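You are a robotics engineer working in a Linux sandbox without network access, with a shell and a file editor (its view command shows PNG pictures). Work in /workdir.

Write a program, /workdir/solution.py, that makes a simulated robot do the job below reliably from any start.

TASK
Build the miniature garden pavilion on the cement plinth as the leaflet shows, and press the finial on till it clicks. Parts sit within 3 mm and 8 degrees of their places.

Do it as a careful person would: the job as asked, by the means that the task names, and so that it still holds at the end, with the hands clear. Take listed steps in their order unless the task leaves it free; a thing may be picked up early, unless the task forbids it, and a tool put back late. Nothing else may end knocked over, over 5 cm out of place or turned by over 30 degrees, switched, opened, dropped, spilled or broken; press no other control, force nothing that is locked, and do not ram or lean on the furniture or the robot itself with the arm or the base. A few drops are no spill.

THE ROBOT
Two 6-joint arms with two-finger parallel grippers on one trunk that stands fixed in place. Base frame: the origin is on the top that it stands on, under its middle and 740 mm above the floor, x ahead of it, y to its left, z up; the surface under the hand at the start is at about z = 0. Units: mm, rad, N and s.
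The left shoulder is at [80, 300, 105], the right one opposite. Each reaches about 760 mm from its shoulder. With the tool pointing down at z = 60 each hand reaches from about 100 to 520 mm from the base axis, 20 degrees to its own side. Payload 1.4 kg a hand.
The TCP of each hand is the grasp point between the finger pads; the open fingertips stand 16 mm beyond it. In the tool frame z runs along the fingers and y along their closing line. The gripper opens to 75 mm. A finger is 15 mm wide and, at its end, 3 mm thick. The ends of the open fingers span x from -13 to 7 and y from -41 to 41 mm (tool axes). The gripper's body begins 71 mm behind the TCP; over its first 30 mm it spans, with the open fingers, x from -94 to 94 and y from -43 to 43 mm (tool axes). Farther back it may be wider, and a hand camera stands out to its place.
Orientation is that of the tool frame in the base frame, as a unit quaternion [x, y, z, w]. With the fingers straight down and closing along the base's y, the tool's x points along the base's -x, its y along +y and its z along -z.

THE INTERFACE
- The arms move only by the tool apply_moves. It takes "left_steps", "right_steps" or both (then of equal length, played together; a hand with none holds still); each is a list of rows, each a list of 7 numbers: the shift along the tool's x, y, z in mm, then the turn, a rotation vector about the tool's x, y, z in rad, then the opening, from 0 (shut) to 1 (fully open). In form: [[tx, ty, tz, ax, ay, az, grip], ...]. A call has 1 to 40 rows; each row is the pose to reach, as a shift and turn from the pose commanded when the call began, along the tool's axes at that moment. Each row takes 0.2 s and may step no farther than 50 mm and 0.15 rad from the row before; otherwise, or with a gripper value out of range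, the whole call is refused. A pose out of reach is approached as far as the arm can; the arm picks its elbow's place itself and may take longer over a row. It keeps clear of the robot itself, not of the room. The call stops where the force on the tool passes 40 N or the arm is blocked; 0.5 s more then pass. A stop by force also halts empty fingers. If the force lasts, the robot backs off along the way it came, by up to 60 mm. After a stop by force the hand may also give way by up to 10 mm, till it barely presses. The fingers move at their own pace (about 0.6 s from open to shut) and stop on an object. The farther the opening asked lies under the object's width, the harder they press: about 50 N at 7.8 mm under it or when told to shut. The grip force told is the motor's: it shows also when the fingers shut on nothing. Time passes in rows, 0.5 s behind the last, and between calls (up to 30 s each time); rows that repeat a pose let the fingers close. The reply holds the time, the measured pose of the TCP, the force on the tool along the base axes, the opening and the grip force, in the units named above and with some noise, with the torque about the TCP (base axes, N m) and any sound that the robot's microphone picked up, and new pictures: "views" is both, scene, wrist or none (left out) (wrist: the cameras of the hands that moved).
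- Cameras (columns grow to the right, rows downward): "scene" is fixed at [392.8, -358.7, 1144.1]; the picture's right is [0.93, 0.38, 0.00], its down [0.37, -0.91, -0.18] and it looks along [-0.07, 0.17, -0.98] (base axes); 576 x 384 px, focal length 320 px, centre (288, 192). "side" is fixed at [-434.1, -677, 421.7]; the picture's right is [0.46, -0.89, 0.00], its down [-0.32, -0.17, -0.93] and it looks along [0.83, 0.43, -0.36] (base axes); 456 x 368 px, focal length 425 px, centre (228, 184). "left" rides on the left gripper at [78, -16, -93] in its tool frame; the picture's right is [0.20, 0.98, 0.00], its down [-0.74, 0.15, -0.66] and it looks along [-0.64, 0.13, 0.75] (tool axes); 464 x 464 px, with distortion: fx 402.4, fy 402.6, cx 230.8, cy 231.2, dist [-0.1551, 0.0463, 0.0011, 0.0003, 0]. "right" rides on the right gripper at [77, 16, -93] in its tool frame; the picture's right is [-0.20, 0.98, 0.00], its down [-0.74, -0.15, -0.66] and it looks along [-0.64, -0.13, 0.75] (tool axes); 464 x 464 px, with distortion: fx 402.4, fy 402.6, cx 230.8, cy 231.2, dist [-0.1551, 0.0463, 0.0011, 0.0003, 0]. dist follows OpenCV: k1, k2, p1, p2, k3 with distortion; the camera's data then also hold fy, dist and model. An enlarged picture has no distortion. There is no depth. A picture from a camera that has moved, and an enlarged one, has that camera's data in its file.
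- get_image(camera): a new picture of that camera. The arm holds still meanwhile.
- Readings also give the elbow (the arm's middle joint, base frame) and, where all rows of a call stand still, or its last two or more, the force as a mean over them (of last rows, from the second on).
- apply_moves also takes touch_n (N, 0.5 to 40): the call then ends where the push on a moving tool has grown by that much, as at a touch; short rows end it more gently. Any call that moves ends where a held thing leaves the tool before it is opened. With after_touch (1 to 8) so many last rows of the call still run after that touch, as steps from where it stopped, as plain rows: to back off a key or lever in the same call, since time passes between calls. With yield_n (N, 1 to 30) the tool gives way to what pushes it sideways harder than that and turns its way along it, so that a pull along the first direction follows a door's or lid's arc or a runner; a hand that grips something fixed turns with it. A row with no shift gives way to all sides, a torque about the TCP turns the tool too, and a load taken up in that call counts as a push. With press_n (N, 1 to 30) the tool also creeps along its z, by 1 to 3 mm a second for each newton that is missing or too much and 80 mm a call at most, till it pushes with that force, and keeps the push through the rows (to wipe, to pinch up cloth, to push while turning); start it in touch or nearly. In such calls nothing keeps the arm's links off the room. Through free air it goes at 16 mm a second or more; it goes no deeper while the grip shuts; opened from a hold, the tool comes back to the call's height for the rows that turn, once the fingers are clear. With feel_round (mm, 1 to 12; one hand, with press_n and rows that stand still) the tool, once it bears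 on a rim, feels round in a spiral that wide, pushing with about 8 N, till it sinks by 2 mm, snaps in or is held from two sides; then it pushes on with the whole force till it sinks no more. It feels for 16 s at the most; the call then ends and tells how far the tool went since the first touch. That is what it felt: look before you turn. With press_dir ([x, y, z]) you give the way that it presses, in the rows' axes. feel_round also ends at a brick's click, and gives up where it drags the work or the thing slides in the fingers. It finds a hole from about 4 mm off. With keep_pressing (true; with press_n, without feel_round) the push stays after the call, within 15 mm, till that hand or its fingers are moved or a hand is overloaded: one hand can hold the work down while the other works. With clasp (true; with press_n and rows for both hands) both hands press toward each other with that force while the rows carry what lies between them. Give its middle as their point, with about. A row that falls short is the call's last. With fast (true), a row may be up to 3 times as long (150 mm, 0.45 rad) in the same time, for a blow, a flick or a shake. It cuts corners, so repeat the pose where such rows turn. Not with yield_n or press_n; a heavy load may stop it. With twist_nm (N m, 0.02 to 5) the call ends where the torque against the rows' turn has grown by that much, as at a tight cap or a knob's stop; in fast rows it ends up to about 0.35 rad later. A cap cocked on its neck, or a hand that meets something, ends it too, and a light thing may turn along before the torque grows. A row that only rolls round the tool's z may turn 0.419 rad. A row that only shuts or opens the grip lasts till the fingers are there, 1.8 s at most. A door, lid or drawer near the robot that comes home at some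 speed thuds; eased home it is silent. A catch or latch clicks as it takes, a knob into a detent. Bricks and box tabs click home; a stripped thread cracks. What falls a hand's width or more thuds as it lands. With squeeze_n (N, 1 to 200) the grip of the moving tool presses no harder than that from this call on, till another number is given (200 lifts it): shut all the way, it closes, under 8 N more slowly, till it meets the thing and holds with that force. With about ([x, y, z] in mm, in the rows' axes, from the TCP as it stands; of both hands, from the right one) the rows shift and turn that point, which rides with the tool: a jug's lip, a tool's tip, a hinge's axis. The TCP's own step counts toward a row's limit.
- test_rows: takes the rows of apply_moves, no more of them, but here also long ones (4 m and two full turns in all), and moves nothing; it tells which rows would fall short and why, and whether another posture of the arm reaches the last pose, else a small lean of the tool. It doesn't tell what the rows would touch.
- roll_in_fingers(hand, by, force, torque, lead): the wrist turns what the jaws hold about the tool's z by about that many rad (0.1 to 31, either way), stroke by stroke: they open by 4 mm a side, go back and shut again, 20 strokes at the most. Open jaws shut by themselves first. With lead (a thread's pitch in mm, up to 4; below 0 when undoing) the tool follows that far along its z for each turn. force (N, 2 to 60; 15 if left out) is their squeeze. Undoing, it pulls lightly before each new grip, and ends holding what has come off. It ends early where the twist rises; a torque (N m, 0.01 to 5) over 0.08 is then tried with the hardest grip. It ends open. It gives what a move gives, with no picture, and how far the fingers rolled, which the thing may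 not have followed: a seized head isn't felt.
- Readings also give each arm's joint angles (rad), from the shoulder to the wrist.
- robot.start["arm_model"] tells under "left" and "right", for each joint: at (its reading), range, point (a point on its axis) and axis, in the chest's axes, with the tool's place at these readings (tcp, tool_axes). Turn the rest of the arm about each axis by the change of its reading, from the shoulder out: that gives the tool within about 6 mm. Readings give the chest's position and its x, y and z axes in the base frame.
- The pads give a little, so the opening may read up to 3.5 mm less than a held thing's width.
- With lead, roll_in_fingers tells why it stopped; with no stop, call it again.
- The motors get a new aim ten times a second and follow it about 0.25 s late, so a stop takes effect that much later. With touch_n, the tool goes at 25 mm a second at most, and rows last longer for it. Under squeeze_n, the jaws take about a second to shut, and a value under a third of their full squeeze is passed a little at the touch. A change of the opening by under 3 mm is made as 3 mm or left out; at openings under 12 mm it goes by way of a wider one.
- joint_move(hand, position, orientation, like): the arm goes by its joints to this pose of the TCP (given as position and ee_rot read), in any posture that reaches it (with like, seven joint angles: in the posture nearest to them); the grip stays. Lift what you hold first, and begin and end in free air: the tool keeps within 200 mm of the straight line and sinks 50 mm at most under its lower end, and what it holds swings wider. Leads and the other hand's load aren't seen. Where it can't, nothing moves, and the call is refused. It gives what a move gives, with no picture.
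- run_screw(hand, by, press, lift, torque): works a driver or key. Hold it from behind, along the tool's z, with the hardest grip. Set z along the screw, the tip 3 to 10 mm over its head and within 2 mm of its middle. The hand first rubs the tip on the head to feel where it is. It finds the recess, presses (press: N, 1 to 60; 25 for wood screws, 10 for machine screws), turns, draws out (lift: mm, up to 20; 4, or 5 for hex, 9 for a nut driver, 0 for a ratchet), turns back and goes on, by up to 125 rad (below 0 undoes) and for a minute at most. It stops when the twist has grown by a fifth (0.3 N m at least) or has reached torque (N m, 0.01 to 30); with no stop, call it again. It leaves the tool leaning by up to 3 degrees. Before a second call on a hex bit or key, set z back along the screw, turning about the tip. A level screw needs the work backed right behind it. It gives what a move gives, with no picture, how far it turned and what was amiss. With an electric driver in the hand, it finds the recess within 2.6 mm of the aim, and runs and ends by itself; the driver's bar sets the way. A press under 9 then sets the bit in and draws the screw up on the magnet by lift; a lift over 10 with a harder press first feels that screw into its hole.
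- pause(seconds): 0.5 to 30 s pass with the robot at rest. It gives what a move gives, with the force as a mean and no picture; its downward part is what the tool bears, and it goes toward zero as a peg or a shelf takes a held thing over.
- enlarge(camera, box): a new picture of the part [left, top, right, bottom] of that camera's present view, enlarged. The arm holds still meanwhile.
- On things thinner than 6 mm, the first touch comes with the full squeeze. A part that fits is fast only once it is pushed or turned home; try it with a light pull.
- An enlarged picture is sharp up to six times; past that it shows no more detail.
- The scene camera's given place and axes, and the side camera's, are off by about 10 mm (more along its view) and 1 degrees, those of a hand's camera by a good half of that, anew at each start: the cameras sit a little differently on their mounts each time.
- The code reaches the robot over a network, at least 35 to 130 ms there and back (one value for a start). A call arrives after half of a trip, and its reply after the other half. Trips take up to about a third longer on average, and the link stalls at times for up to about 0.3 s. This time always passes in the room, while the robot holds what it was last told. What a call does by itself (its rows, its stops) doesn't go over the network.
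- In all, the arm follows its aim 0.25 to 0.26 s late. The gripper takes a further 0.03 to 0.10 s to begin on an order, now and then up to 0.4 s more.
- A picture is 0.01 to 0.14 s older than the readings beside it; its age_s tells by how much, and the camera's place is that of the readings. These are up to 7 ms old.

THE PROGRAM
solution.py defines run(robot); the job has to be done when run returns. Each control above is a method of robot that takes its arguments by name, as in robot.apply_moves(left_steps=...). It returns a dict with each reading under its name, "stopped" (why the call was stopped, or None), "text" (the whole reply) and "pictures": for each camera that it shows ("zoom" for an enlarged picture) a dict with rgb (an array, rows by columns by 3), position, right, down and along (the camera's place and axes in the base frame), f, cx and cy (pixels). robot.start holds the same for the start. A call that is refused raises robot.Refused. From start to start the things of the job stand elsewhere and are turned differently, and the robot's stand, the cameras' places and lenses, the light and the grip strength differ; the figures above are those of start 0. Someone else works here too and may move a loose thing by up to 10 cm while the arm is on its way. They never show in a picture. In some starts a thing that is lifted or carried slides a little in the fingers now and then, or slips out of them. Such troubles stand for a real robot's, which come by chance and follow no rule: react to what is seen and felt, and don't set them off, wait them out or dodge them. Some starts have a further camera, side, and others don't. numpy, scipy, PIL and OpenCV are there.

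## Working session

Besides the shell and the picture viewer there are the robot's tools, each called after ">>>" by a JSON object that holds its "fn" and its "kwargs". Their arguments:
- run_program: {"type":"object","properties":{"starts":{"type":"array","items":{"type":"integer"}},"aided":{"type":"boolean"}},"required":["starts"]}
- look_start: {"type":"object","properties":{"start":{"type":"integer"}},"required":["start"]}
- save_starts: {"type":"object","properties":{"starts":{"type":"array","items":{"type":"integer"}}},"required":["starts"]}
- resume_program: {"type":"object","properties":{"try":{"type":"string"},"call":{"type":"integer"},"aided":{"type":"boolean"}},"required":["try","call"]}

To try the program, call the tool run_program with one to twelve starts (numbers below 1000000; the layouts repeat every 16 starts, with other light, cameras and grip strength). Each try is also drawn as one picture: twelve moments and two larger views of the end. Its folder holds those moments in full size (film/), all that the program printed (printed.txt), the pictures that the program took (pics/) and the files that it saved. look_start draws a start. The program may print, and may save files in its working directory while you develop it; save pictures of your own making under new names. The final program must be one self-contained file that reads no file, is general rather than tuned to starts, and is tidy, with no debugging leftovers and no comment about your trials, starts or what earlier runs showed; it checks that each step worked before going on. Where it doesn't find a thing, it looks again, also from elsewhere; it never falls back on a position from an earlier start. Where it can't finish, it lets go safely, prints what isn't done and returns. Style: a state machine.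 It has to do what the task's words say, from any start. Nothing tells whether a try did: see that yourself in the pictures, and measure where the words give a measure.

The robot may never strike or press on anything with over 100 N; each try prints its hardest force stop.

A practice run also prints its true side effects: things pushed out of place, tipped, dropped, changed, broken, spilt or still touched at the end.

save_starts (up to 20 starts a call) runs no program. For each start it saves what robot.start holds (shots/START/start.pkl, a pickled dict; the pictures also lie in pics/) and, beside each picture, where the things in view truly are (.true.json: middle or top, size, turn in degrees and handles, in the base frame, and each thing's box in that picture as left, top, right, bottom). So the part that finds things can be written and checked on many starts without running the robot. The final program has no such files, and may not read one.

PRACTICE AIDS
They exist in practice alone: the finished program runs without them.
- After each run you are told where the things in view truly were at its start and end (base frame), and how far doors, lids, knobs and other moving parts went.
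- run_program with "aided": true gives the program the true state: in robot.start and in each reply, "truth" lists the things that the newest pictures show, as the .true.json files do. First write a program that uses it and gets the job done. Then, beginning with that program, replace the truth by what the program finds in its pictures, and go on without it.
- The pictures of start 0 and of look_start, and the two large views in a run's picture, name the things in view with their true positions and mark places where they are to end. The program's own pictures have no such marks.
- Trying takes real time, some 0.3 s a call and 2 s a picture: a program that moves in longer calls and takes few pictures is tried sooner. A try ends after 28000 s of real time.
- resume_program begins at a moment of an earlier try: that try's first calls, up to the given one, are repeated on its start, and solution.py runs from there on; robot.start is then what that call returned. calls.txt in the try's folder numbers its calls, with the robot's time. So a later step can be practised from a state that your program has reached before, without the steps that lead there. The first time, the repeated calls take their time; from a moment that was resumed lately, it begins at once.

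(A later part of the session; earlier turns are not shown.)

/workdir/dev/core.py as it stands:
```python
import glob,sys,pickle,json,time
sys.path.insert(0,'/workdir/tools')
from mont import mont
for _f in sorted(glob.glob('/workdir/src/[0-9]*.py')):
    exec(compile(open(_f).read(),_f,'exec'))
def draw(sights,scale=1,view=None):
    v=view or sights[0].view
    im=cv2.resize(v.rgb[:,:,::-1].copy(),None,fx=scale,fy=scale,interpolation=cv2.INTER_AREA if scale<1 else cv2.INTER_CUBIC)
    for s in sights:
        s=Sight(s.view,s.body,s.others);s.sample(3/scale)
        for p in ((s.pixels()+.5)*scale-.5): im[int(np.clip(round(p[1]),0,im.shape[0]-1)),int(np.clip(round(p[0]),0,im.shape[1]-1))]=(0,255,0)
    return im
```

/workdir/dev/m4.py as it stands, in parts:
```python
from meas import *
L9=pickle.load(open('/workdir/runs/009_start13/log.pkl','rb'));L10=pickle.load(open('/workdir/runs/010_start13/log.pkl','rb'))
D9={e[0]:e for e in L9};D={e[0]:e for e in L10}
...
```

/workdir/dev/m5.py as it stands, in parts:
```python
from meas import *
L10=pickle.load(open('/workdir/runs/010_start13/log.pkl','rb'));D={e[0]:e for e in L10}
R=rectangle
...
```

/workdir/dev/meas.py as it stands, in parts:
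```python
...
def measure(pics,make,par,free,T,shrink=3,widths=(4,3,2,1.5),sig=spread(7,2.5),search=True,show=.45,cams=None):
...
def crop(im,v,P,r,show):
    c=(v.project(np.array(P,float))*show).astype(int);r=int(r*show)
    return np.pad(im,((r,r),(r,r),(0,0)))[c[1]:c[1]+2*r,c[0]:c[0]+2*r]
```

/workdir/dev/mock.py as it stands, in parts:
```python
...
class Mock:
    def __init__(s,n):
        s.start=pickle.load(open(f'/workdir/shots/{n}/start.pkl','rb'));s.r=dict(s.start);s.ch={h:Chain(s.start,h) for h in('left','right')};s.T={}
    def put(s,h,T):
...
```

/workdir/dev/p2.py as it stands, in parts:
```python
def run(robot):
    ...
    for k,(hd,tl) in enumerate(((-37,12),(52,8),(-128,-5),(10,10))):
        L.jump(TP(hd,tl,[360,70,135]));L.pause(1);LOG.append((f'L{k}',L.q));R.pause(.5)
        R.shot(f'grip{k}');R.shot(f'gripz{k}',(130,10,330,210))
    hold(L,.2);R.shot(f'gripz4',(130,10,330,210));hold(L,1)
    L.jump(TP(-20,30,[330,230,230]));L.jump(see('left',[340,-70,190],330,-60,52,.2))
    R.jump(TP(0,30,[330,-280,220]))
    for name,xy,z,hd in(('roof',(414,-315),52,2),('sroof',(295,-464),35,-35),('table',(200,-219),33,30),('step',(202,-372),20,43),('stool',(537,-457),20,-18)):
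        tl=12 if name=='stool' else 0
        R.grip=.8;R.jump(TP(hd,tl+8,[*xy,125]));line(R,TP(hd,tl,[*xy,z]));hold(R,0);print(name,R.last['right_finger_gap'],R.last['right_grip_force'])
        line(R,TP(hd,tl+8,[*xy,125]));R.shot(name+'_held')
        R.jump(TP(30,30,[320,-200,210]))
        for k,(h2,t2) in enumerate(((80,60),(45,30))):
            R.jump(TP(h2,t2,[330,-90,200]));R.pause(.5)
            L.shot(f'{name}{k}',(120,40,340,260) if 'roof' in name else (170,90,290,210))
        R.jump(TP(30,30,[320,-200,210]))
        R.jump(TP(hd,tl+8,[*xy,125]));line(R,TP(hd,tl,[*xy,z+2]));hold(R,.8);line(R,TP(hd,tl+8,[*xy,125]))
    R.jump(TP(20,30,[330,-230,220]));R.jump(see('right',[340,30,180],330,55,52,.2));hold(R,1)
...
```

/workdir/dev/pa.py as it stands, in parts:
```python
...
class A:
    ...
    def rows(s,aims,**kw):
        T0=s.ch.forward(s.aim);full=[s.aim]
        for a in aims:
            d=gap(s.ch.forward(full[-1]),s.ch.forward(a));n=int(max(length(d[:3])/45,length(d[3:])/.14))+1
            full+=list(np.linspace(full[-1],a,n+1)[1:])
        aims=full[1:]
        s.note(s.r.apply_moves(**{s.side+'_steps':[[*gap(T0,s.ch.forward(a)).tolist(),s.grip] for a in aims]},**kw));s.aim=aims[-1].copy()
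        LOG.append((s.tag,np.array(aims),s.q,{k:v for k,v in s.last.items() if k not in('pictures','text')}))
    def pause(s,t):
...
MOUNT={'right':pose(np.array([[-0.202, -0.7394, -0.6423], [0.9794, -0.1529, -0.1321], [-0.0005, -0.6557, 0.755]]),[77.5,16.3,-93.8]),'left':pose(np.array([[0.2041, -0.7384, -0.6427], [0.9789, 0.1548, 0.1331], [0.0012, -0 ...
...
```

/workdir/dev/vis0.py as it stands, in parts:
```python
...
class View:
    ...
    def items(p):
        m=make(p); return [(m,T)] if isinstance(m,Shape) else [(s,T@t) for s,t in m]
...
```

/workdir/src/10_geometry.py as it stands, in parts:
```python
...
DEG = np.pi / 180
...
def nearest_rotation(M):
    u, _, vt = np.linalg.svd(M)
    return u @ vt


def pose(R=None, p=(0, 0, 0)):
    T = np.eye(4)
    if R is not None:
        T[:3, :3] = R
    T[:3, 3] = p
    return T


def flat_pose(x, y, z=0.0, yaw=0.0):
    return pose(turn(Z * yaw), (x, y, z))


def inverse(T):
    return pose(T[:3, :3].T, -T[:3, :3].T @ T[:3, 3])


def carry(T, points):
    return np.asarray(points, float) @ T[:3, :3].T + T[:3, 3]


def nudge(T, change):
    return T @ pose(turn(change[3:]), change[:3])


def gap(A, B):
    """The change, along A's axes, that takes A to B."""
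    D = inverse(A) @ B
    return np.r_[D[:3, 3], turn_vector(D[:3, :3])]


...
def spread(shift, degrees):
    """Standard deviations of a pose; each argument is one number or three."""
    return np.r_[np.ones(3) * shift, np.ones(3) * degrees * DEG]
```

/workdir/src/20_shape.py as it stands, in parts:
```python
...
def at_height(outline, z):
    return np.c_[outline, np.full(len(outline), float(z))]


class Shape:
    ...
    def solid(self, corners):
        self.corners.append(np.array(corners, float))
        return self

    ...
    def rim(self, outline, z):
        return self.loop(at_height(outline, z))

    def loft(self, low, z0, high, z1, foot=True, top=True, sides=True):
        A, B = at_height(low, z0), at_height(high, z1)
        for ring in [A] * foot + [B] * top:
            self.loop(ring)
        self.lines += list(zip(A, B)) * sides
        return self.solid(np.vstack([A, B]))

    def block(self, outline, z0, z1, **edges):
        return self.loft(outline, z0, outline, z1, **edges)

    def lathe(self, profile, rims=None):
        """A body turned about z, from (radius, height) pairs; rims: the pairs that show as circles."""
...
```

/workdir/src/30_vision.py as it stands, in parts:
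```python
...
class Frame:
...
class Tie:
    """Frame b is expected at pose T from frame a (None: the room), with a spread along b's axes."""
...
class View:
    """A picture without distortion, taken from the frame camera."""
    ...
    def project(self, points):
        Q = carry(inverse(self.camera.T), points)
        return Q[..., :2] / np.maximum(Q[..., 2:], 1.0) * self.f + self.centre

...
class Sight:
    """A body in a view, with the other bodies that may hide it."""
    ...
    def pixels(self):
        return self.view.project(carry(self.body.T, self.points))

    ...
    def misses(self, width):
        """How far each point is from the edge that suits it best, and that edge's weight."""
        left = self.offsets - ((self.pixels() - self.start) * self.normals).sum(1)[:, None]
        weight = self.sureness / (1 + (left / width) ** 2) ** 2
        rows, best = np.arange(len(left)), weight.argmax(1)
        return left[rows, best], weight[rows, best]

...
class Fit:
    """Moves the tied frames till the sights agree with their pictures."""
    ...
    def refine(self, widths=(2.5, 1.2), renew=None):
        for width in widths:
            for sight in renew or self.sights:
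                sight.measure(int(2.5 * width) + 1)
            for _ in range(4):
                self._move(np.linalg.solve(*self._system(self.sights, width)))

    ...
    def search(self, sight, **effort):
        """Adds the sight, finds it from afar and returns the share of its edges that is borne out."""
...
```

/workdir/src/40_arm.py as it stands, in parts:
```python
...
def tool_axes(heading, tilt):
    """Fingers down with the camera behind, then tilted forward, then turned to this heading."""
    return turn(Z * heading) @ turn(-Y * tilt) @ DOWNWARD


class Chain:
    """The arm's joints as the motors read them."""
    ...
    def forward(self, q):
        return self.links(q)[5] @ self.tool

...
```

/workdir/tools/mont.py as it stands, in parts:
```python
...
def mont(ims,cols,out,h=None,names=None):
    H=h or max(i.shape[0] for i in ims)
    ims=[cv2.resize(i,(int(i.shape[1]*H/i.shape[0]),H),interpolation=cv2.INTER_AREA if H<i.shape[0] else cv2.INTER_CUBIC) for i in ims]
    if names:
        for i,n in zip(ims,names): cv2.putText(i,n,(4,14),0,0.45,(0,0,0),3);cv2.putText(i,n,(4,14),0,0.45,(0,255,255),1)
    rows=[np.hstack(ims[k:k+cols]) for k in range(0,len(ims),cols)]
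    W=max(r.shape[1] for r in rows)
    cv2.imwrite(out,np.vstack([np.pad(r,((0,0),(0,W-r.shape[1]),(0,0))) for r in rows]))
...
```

View /workdir/view/m.png

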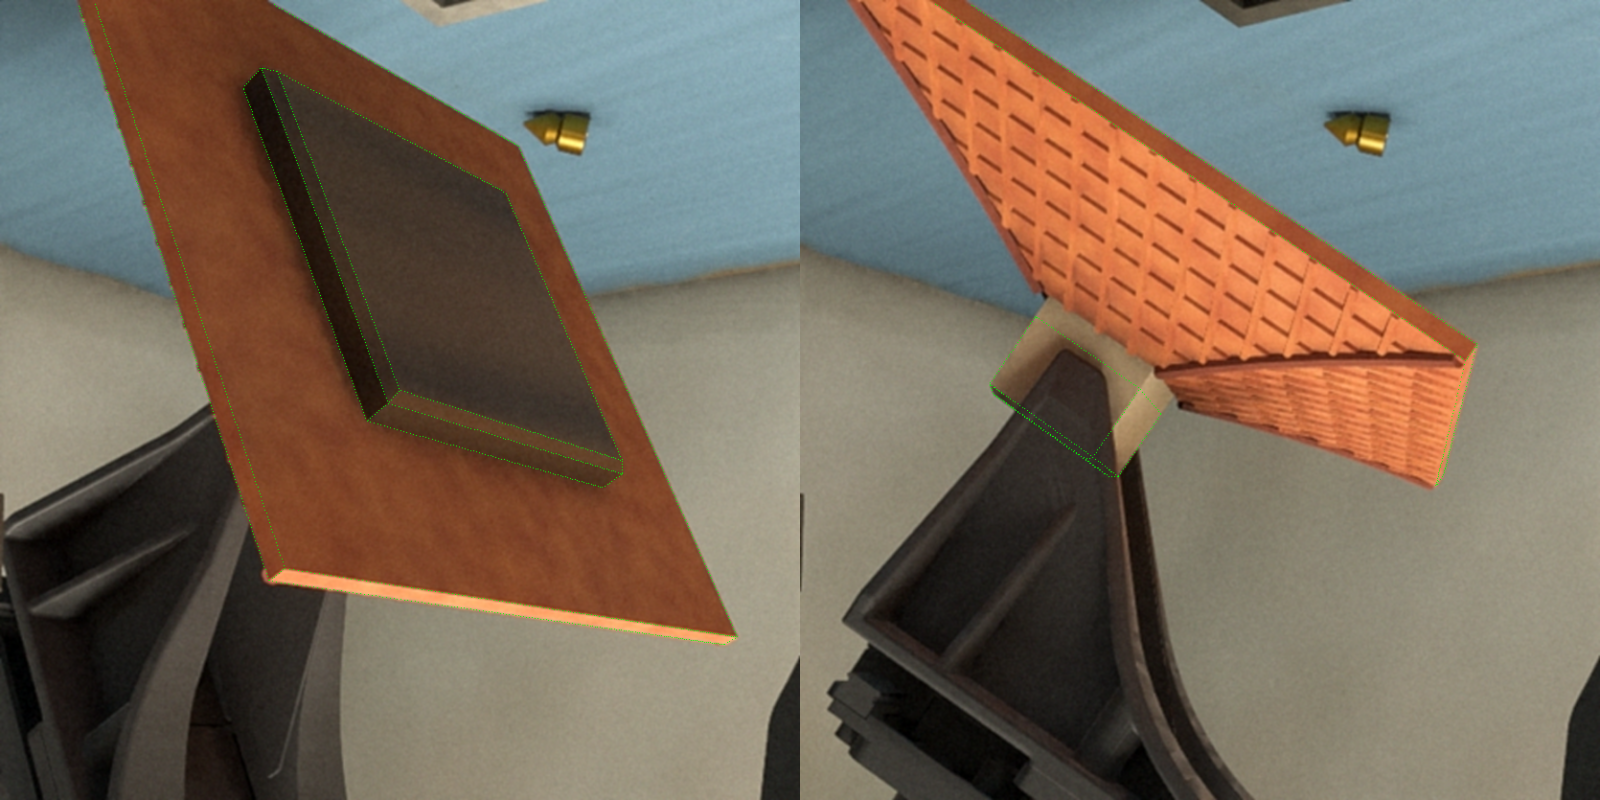

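```bash
cd /workdir; cat > dev/m6.py <<'E'
from meas import *
L10=pickle.load(open('/workdir/runs/010_start13/log.pkl','rb'));D={e[0]:e for e in L10}
R=rectangle
tr={t['name']:t for t in json.load(open(glob.glob('/workdir/shots/13/pics/*scene.true.json')[0]))['things']}
print({k:(v['centre'],v['yaw']) for k,v in tr.items()})
def sroof(p):
    s=Shape()
    s.block(R(86,86),0,p['e1'])
    s.loft(R(86,86),p['e1'],R(p['t'],p['t']),p['h'],foot=False,sides=True,top=False)
    s.rim(R(p['s'],p['s']),0)
    s.lathe([(8,p['h']),(8,40),(2.37,40),(2.37,47.5),(1.1,49)],rims=[1,4])
    return s
par=dict(e1=3.6,t=14,h=26,s=31)
chR=Chain(L10[0][1],'right');out=[]
for k in('sroof0','sroof1'):
    i=[e[0] for e in L10].index(k);q=L10[i-1][2];Tt=chR.forward(q)
    G=inverse(pose(tool_axes(-35*DEG,0),[295,-464,35]))@flat_pose(295,-464,0,tr['small roof']['yaw']*DEG)
    v=View(D[k][1]);b=Frame(Tt@G,sroof(par))
    print(Fit([Tie(None,b,spread(10,5))]).search(Sight(v,b),count=20,draws=400))
    P=dict(D[k][1]);big=dict(P,rgb=cv2.resize(P['rgb'],None,fx=3,fy=3,interpolation=cv2.INTER_CUBIC),f=P['f']*3,cx=P['cx']*3,cy=P['cy']*3)
    p,V,im=measure([big],sroof,par,['s','e1'] if k=='sroof0' else ['h','t','e1'],b.T,search=False,show=1)
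    if k=='sroof0':
        for d in (6,8,10,12):
            for a,c in zip(at_height(R(p['s'],p['s']),d),np.roll(at_height(R(p['s'],p['s']),d),1,0)):
                for t in np.linspace(.3,.7,8):
                    u=V[0].project(carry(b.T,a+(c-a)*t)).round().astype(int);im[0][u[1],u[0]]=(255,255,0)
    out.append(crop(im[0],V[0],b.T[:3,3],350,1))
mont(out,2,'/workdir/view/m.png',800)
E
cd dev; python3 m6.py
```

```text
{'cement plinth': ([353.0, -99.0, 15.0], -101.0), 'step block': ([202.0, -372.0, 10.0], 133.0), 'miniature table': ([200.0, -219.0, 19.0], 52.0), 'drum stool': ([537.0, -457.0, 13.0], -172.0), 'grooved post': ([216.0, 55.0, 56.0], -76.0), 'low railing': ([257.0, 101.0, 22.0], -76.0), 'lattice screen': ([284.0, 164.0, 41.0], -76.0), 'beam frame': ([443.0, 134.0, 6.0], -59.0), 'large roof': ([414.0, -315.0, 32.0], -88.0), 'small roof': ([295.0, -464.0, 25.0], -80.0), 'finial': ([541.0, -253.0, 7.0], -136.0), 'parts holder': ([239.0, 153.0, 9.0], -76.0)}
0.8290007681450317
res 0.18 772 {'s': 30.8, 'e1': 3.96}
0.6202587609914489
res 0.46 542 {'h': 25.55, 't': 17.64, 'e1': 3.79}
```

View /workdir/view/m.png

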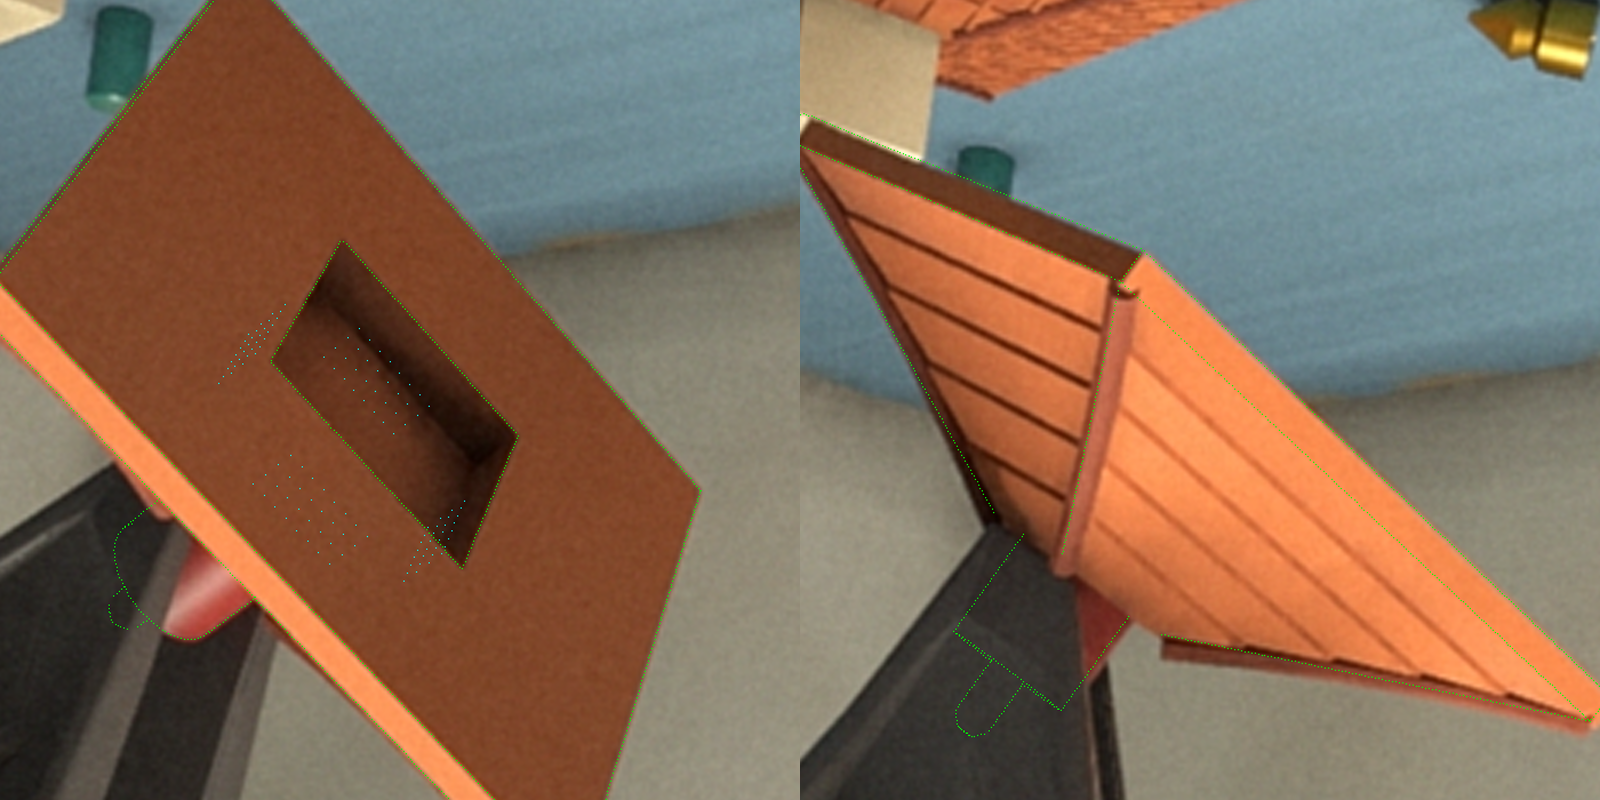

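```bash
cd /workdir; python3 - <<'E'
import cv2,numpy as np,sys
sys.path.insert(0,'tools');from mont import mont
R='runs/009_start13/'
ims=[(255*(cv2.imread(R+f)/255.)**.55).astype(np.uint8) for f in('fing1.png','fing0.3.png','fingz1.png','fingz0.3.png')]
mont(ims,2,'view/m.png',700)
E
```

```text
(no output)
```

View /workdir/view/m.png

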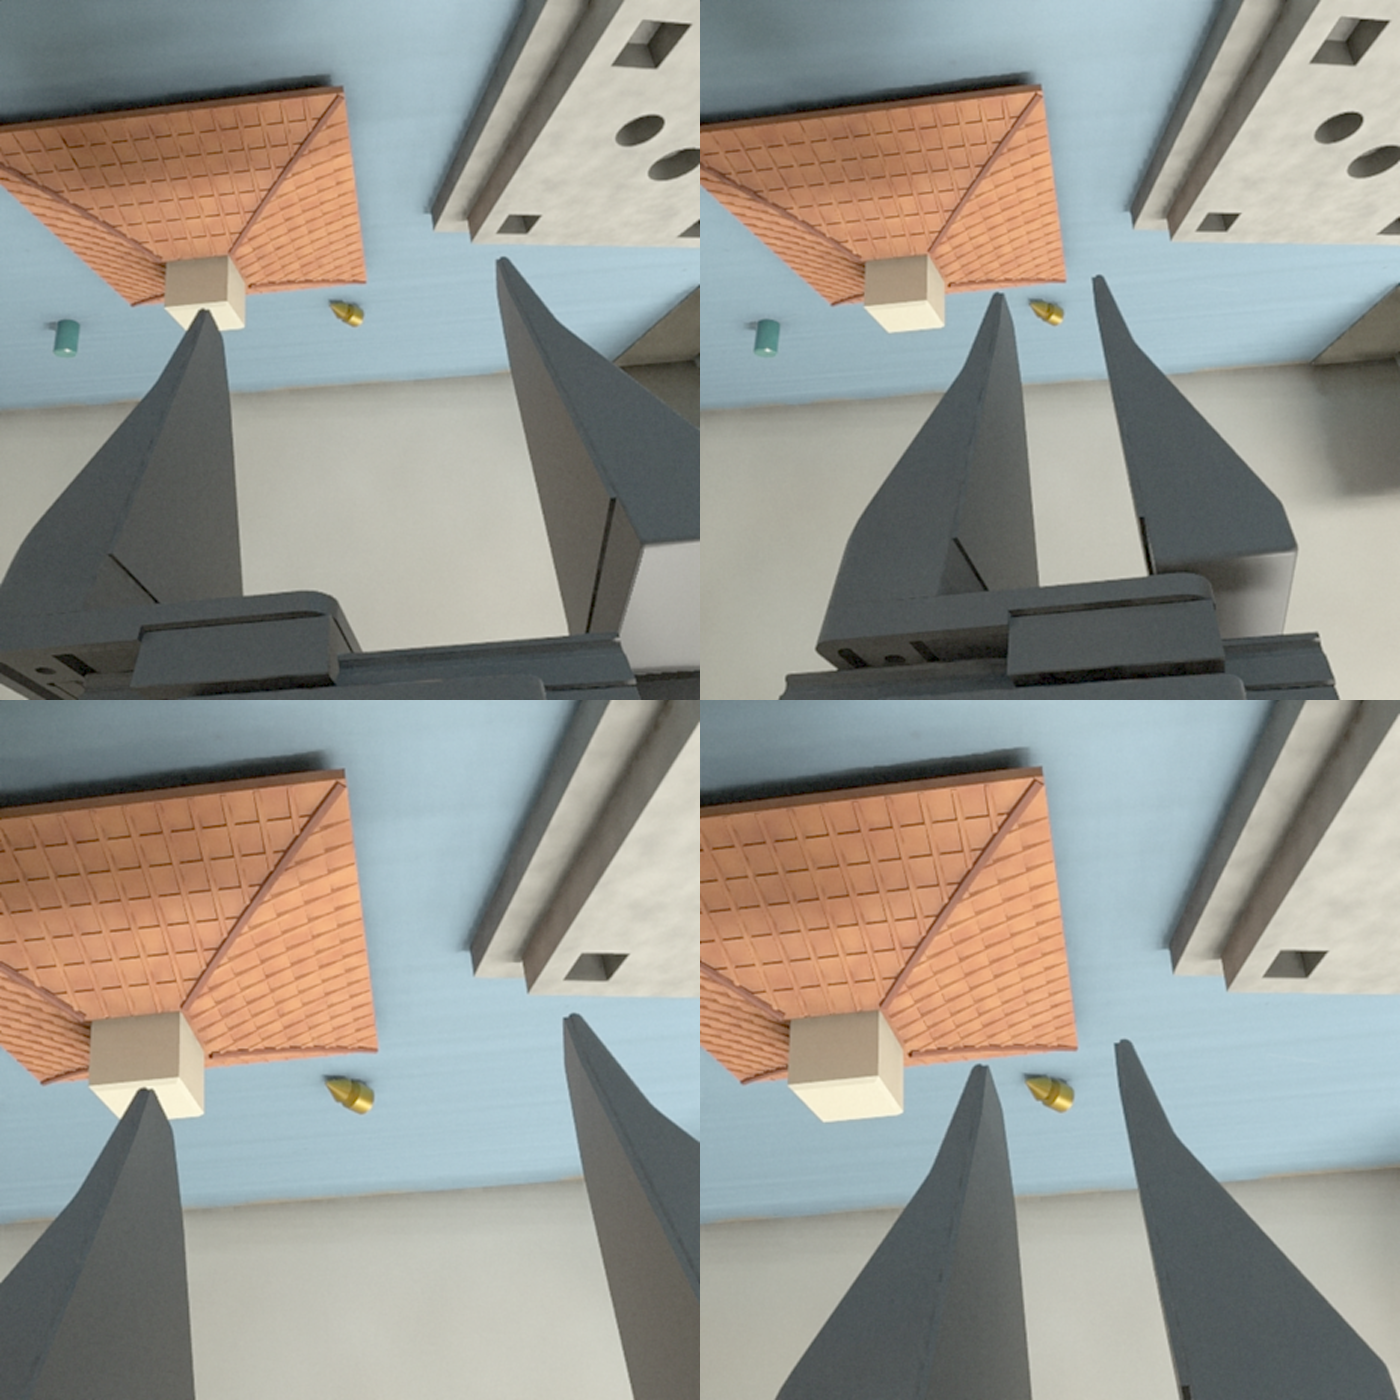

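```bash
cd /workdir; cat > dev/m7.py <<'E'
from meas import *
from pa import MOUNT
L9=pickle.load(open('/workdir/runs/009_start13/log.pkl','rb'));D9={e[0]:e for e in L9}
def undist(p):
    K=np.array([[p['f'],0,p['cx']-.5],[0,p['fy'],p['cy']-.5],[0,0,1]]);K2=np.array([[363,0,231.5],[0,363,231.5],[0,0,1.]])
    return dict(p,rgb=cv2.undistort(p['rgb'],K,np.array(p['dist']),None,K2),f=363,cx=232,cy=232)
groups=[]
gaps={'1':75,'0.6':45,'0.3':22.5,'0':0}
for e in L9:
    if e[0].startswith('fing'): print(e[0],e[3].get('right_finger_gap'),end='; ')
i0=[e[0] for e in L9]
g=[]
for k in gaps:
    i=i0.index('fing'+k);prev=[e for e in L9[:i] if len(e)>3 and 'right_finger_gap' in e[3]][-1];gp=prev[3]['right_finger_gap'];print(k,gp)
    g+=[(D9['fing'+k][1],gp),(D9['fingz'+k][1],gp)]
groups.append(('right',g))
for n in range(16):
    s=pickle.load(open(f'/workdir/shots/{n}/start.pkl','rb'))
    for side in('left','right'): groups.append((side,[(undist(s['pictures'][side]),s[side+'_finger_gap'])]))
names='x0 t0 z0 x1 t1 z1 x2 t2 z2 b0 b1 c1 b2 c2'.split()
x=np.array([5,2.5,16, 7,6,-10, 7,23,-48, -4,-20,0,-60,-32.])
def lines(x,g):
    x0,t0,z0,x1,t1,z1,x2,t2,z2,b0,b1,c1,b2,c2=x
    out=[]
    for s in(-1,1):
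        O=np.array([[x0,t0,z0],[x1,t1,z1],[x2,t2,z2]]);I=O*[1,0,1];B=np.array([[x0,0,z0],[b0,0,z0],[b1,0,c1],[b2,0,c2]])
        L=[O[:2],O[1:],I[:2],I[1:],[O[0],I[0]],B[:2],B[1:3],B[2:]]
        out+=list((np.array(L)+[0,g/2,0])*[1,s,1])
    return np.array(out)
def shape(x,g):
    x0,t0,z0,x1,t1,z1,x2,t2,z2,b0,b1,c1,b2,c2=x;s=Shape();s.lines=[tuple(l) for l in lines(x,g)]
    for sg in(-1,1):
        s.solid((np.array([[x0,0,z0],[x0,t0,z0],[x1,0,z1],[x1,t1,z1],[b0,0,z0],[b0,t0,z0],[b1,0,c1],[b1,t0,c1]])+[0,g/2,0])*[1,sg,1])
        s.solid((np.array([[x2,0,z2],[x2,t2,z2],[x1,0,z1],[x1,t1,z1],[b2,0,c2],[b2,t1,c2],[b1,0,c1],[b1,t0,c1]])+[0,g/2,0])*[1,sg,1])
    return s
G=[]
for side,g in groups:
    M0=pose(nearest_rotation(MOUNT[side][:3,:3]),MOUNT[side][:3,3]);cam=Frame(M0.copy());G.append((M0,cam,[(View(p,cam),gp) for p,gp in g]))
def refit(x,search):
    for M0,cam,vs in G:
        f=Fit([Tie(None,cam,spread([3,3,5],.6),M0)])
        for v,gp in vs:
            s=Sight(v,Frame(np.eye(4),shape(x,gp)))
            if search and not f.sights: f.search(s,count=5,draws=80)
            else: f.sights.append(s)
        f.refine((3,2,1.2))
refit(x,True)
for w in(6,4,3,2,1.5,1.2):
    obs=[]
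    for gi,(M0,cam,vs) in enumerate(G):
        for v,gp in vs:
            s=Sight(v,Frame(np.eye(4),shape(x,gp)));s.measure(int(2.5*w)+1);miss,wt=s.misses(w);ok=wt>.08
            E=lines(x,gp);d=E[:,1]-E[:,0];t=np.clip(((s.points[:,None]-E[:,0])*d).sum(2)/(d*d).sum(1),0,1)
            j=np.linalg.norm(E[:,0]+t[...,None]*d-s.points[:,None],axis=2).argmin(1)
            obs.append((gi,v,gp,j[ok],t[np.arange(len(j)),j][ok],(s.pixels()+s.normals*miss[:,None])[ok],s.normals[ok]))
    C0=[c.T for _,c,_ in G];n=len(x)
    def res(y):
        for i,(M0,c,_) in enumerate(G): c.T=nudge(C0[i],y[n+6*i:][:6]*[1,1,1,.005,.005,.005])
        out=[]
        for gi,v,gp,j,t,uv,nn in obs:
            E=lines(y[:n],gp);out.append(((v.project(E[j,0]+(E[j,1]-E[j,0])*t[:,None])-uv)*nn).sum(1))
        return np.concatenate(out+[gap(M0,c.T)/spread([3,3,5],.6)*.5 for M0,c,_ in G]+[(y[:n]-x)*.1])
    r=least_squares(res,np.r_[x,np.zeros(6*len(G))],loss='cauchy',f_scale=w/2,max_nfev=6);res(r.x);x=r.x[:n]
    print(w,np.median(abs(r.fun)).round(2),dict(zip(names,x.round(1).tolist())))
    refit(x,w==4)
d=np.array([gap(M0,c.T)/spread(1,1) for M0,c,_ in G]);print(d[0].round(1),d[1::2].mean(0).round(1),d[2::2].mean(0).round(1),d.std(0).round(1))
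ims=[draw([Sight(v,Frame(np.eye(4),shape(x,gp)))],1.2) for v,gp in G[0][2][:6:1]+G[1][2]+G[4][2]]
mont(ims,4,'/workdir/view/m.png',480)
E
cd dev; time python3 m7.py
```

```text
Traceback (most recent call last):
  File "/workdir/dev/m7.py", line 2, in <module>
    from pa import MOUNT
  File "/workdir/dev/pa.py", line 27, in <module>
    MOUNT={'right':pose(np.array([[-0.202, -0.7394, -0.6423], [0.9794, -0.1529, -0.1321], [-0.0005, -0.6557, 0.755]]),[77.5,16.3,-93.8]),'left':pose(np.array([[0.2041, -0.7384, -0.6427], [0.9789, 0.1548, 0.1331], [0.0012, -0.6563, 0.7545]]),[77.5,-16,-93.8])}
                   ^^^^
NameError: name 'pose' is not defined

real	0m1.147s
user	0m0.858s
sys	0m0.166s
```

View /workdir/view/m.png

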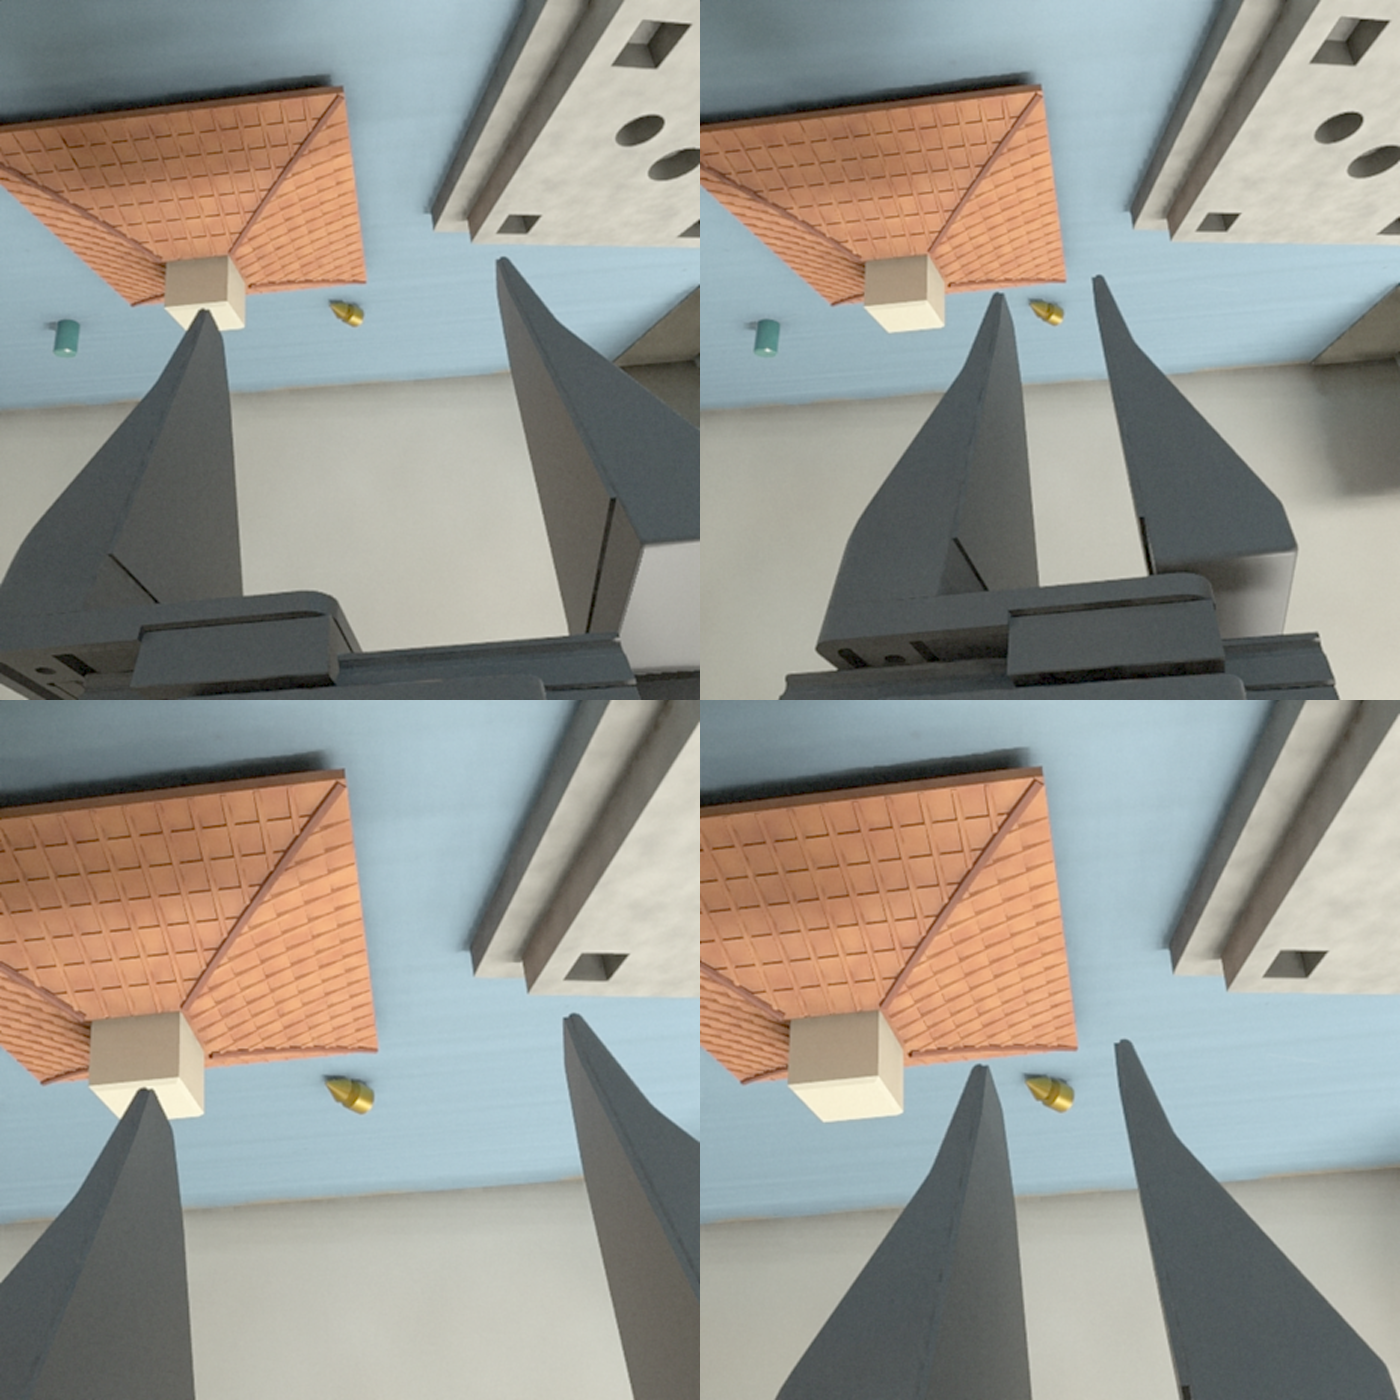

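```bash
cd /workdir/dev; sed -i 's/^from pa import MOUNT/exec(open("pa.py").read())/' m7.py; time python3 m7.py
```

```text
fing1 75.1; fingz1 75.1; fing0.6 45.1; fingz0.6 45.1; fing0.3 23.0; fingz0.3 23.0; fing0 0.0; fingz0 0.0; 1 75.1
0.6 45.1
0.3 23.0
0 0.0
6 0.72 {'x0': 5.6, 't0': 2.6, 'z0': 15.8, 'x1': 8.0, 't1': 6.1, 'z1': -13.7, 'x2': 9.8, 't2': 17.9, 'z2': -47.1, 'b0': -4.9, 'b1': -26.2, 'c1': -6.1, 'b2': -49.4, 'c2': -45.6}
4 0.44 {'x0': 6.3, 't0': 2.7, 'z0': 17.1, 'x1': 8.5, 't1': 6.2, 'z1': -13.0, 'x2': 11.8, 't2': 20.5, 'z2': -55.4, 'b0': -5.1, 'b1': -23.1, 'c1': -5.9, 'b2': -64.5, 'c2': -72.7}
3 0.39 {'x0': 6.4, 't0': 2.9, 'z0': 17.8, 'x1': 8.4, 't1': 6.4, 'z1': -12.0, 'x2': 13.9, 't2': 26.6, 'z2': -74.3, 'b0': -4.9, 'b1': -21.4, 'c1': -2.9, 'b2': -116.4, 'c2': -154.1}
2 0.32 {'x0': 5.8, 't0': 2.9, 'z0': 17.3, 'x1': 7.9, 't1': 6.4, 'z1': -12.5, 'x2': 16.0, 't2': 34.6, 'z2': -100.8, 'b0': -5.3, 'b1': -20.3, 'c1': -1.1, 'b2': -477.9, 'c2': -729.1}
1.5 0.17 {'x0': 5.4, 't0': 3.0, 'z0': 16.5, 'x1': 7.4, 't1': 6.5, 'z1': -12.7, 'x2': 18.9, 't2': 43.4, 'z2': -131.7, 'b0': -5.3, 'b1': 39.4, 'c1': 72.2, 'b2': -477.9, 'c2': -729.1}
1.2 0.2 {'x0': 5.8, 't0': 3.0, 'z0': 15.5, 'x1': 7.7, 't1': 6.5, 'z1': -11.8, 'x2': 19.2, 't2': 43.4, 'z2': -131.8, 'b0': -3.5, 'b1': 39.2, 'c1': 72.0, 'b2': -477.9, 'c2': -729.1}
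[ 1.8  2.1 -8.7  0.4 -1.4  2.2] [ 0.2  0.3  2.8 -0.  -0.2 -0.2] [-1.7  0.1 -1.  -0.1  0.   0.2] [2.3 3.  6.5 0.4 0.4 0.5]
real	1m31.950s
user	1m37.651s
sys	0m1.336s
```

```bash
cd /workdir/dev; python3 - <<'E'
s=open('m7.py').read()
s=s.replace("x=np.array([5,2.5,16, 7,6,-10, 7,23,-48, -4,-20,0,-60,-32.])","x=np.array([5.8,2.9,16, 7.8,6.3,-12.5, 10.5,17.8,-46, -5,-21,-3,-42,-36.]);X0=x.copy();PW=np.array([.1,.1,30,.1,.1,.1,.1,.1,30,.1,.3,.3,.1,30])")
s=s.replace("[(y[:n]-x)*.1]","[(y[:n]-X0)*PW]").replace("for w in(6,4,3,2,1.5,1.2):","for w in(4,2.5,1.5,1.2):")
s=s.replace("loss='cauchy',f_scale=w/2,max_nfev=6","loss='soft_l1',f_scale=w/3,max_nfev=5")
open('m7.py','w').write(s)
E
time python3 m7.py
```

```text
fing1 75.1; fingz1 75.1; fing0.6 45.1; fingz0.6 45.1; fing0.3 23.0; fingz0.3 23.0; fing0 0.0; fingz0 0.0; 1 75.1
0.6 45.1
0.3 23.0
0 0.0
4 0.36 {'x0': 5.9, 't0': 2.8, 'z0': 16.0, 'x1': 7.9, 't1': 6.3, 'z1': -13.4, 'x2': 10.8, 't2': 16.8, 'z2': -46.0, 'b0': -5.0, 'b1': -18.7, 'c1': -0.3, 'b2': -42.4, 'c2': -36.0}
2.5 0.31 {'x0': 5.7, 't0': 2.8, 'z0': 16.0, 'x1': 7.6, 't1': 6.4, 'z1': -13.4, 'x2': 10.7, 't2': 16.7, 'z2': -46.0, 'b0': -5.1, 'b1': -17.4, 'c1': 2.0, 'b2': -42.7, 'c2': -36.0}
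1.5 0.27 {'x0': 5.6, 't0': 2.9, 'z0': 16.0, 'x1': 7.6, 't1': 6.4, 'z1': -13.3, 'x2': 10.7, 't2': 16.7, 'z2': -46.0, 'b0': -5.0, 'b1': -17.0, 'c1': 2.5, 'b2': -42.8, 'c2': -36.0}
1.2 0.26 {'x0': 5.7, 't0': 2.9, 'z0': 16.0, 'x1': 7.6, 't1': 6.4, 'z1': -13.3, 'x2': 10.7, 't2': 16.6, 'z2': -46.0, 'b0': -4.9, 'b1': -16.8, 'c1': 2.6, 'b2': -42.8, 'c2': -36.0}
[ -1.5   3.3 -10.    1.1   0.1   0.6] [ 1.2  1.1  2.6  0.2 -0.8 -0.3] [-2.7  0.4 -0.6  0.1  0.5  0.3] [2.9 3.2 6.9 0.5 0.7 0.4]
real	0m43.956s
user	0m47.795s
sys	0m1.090s
```

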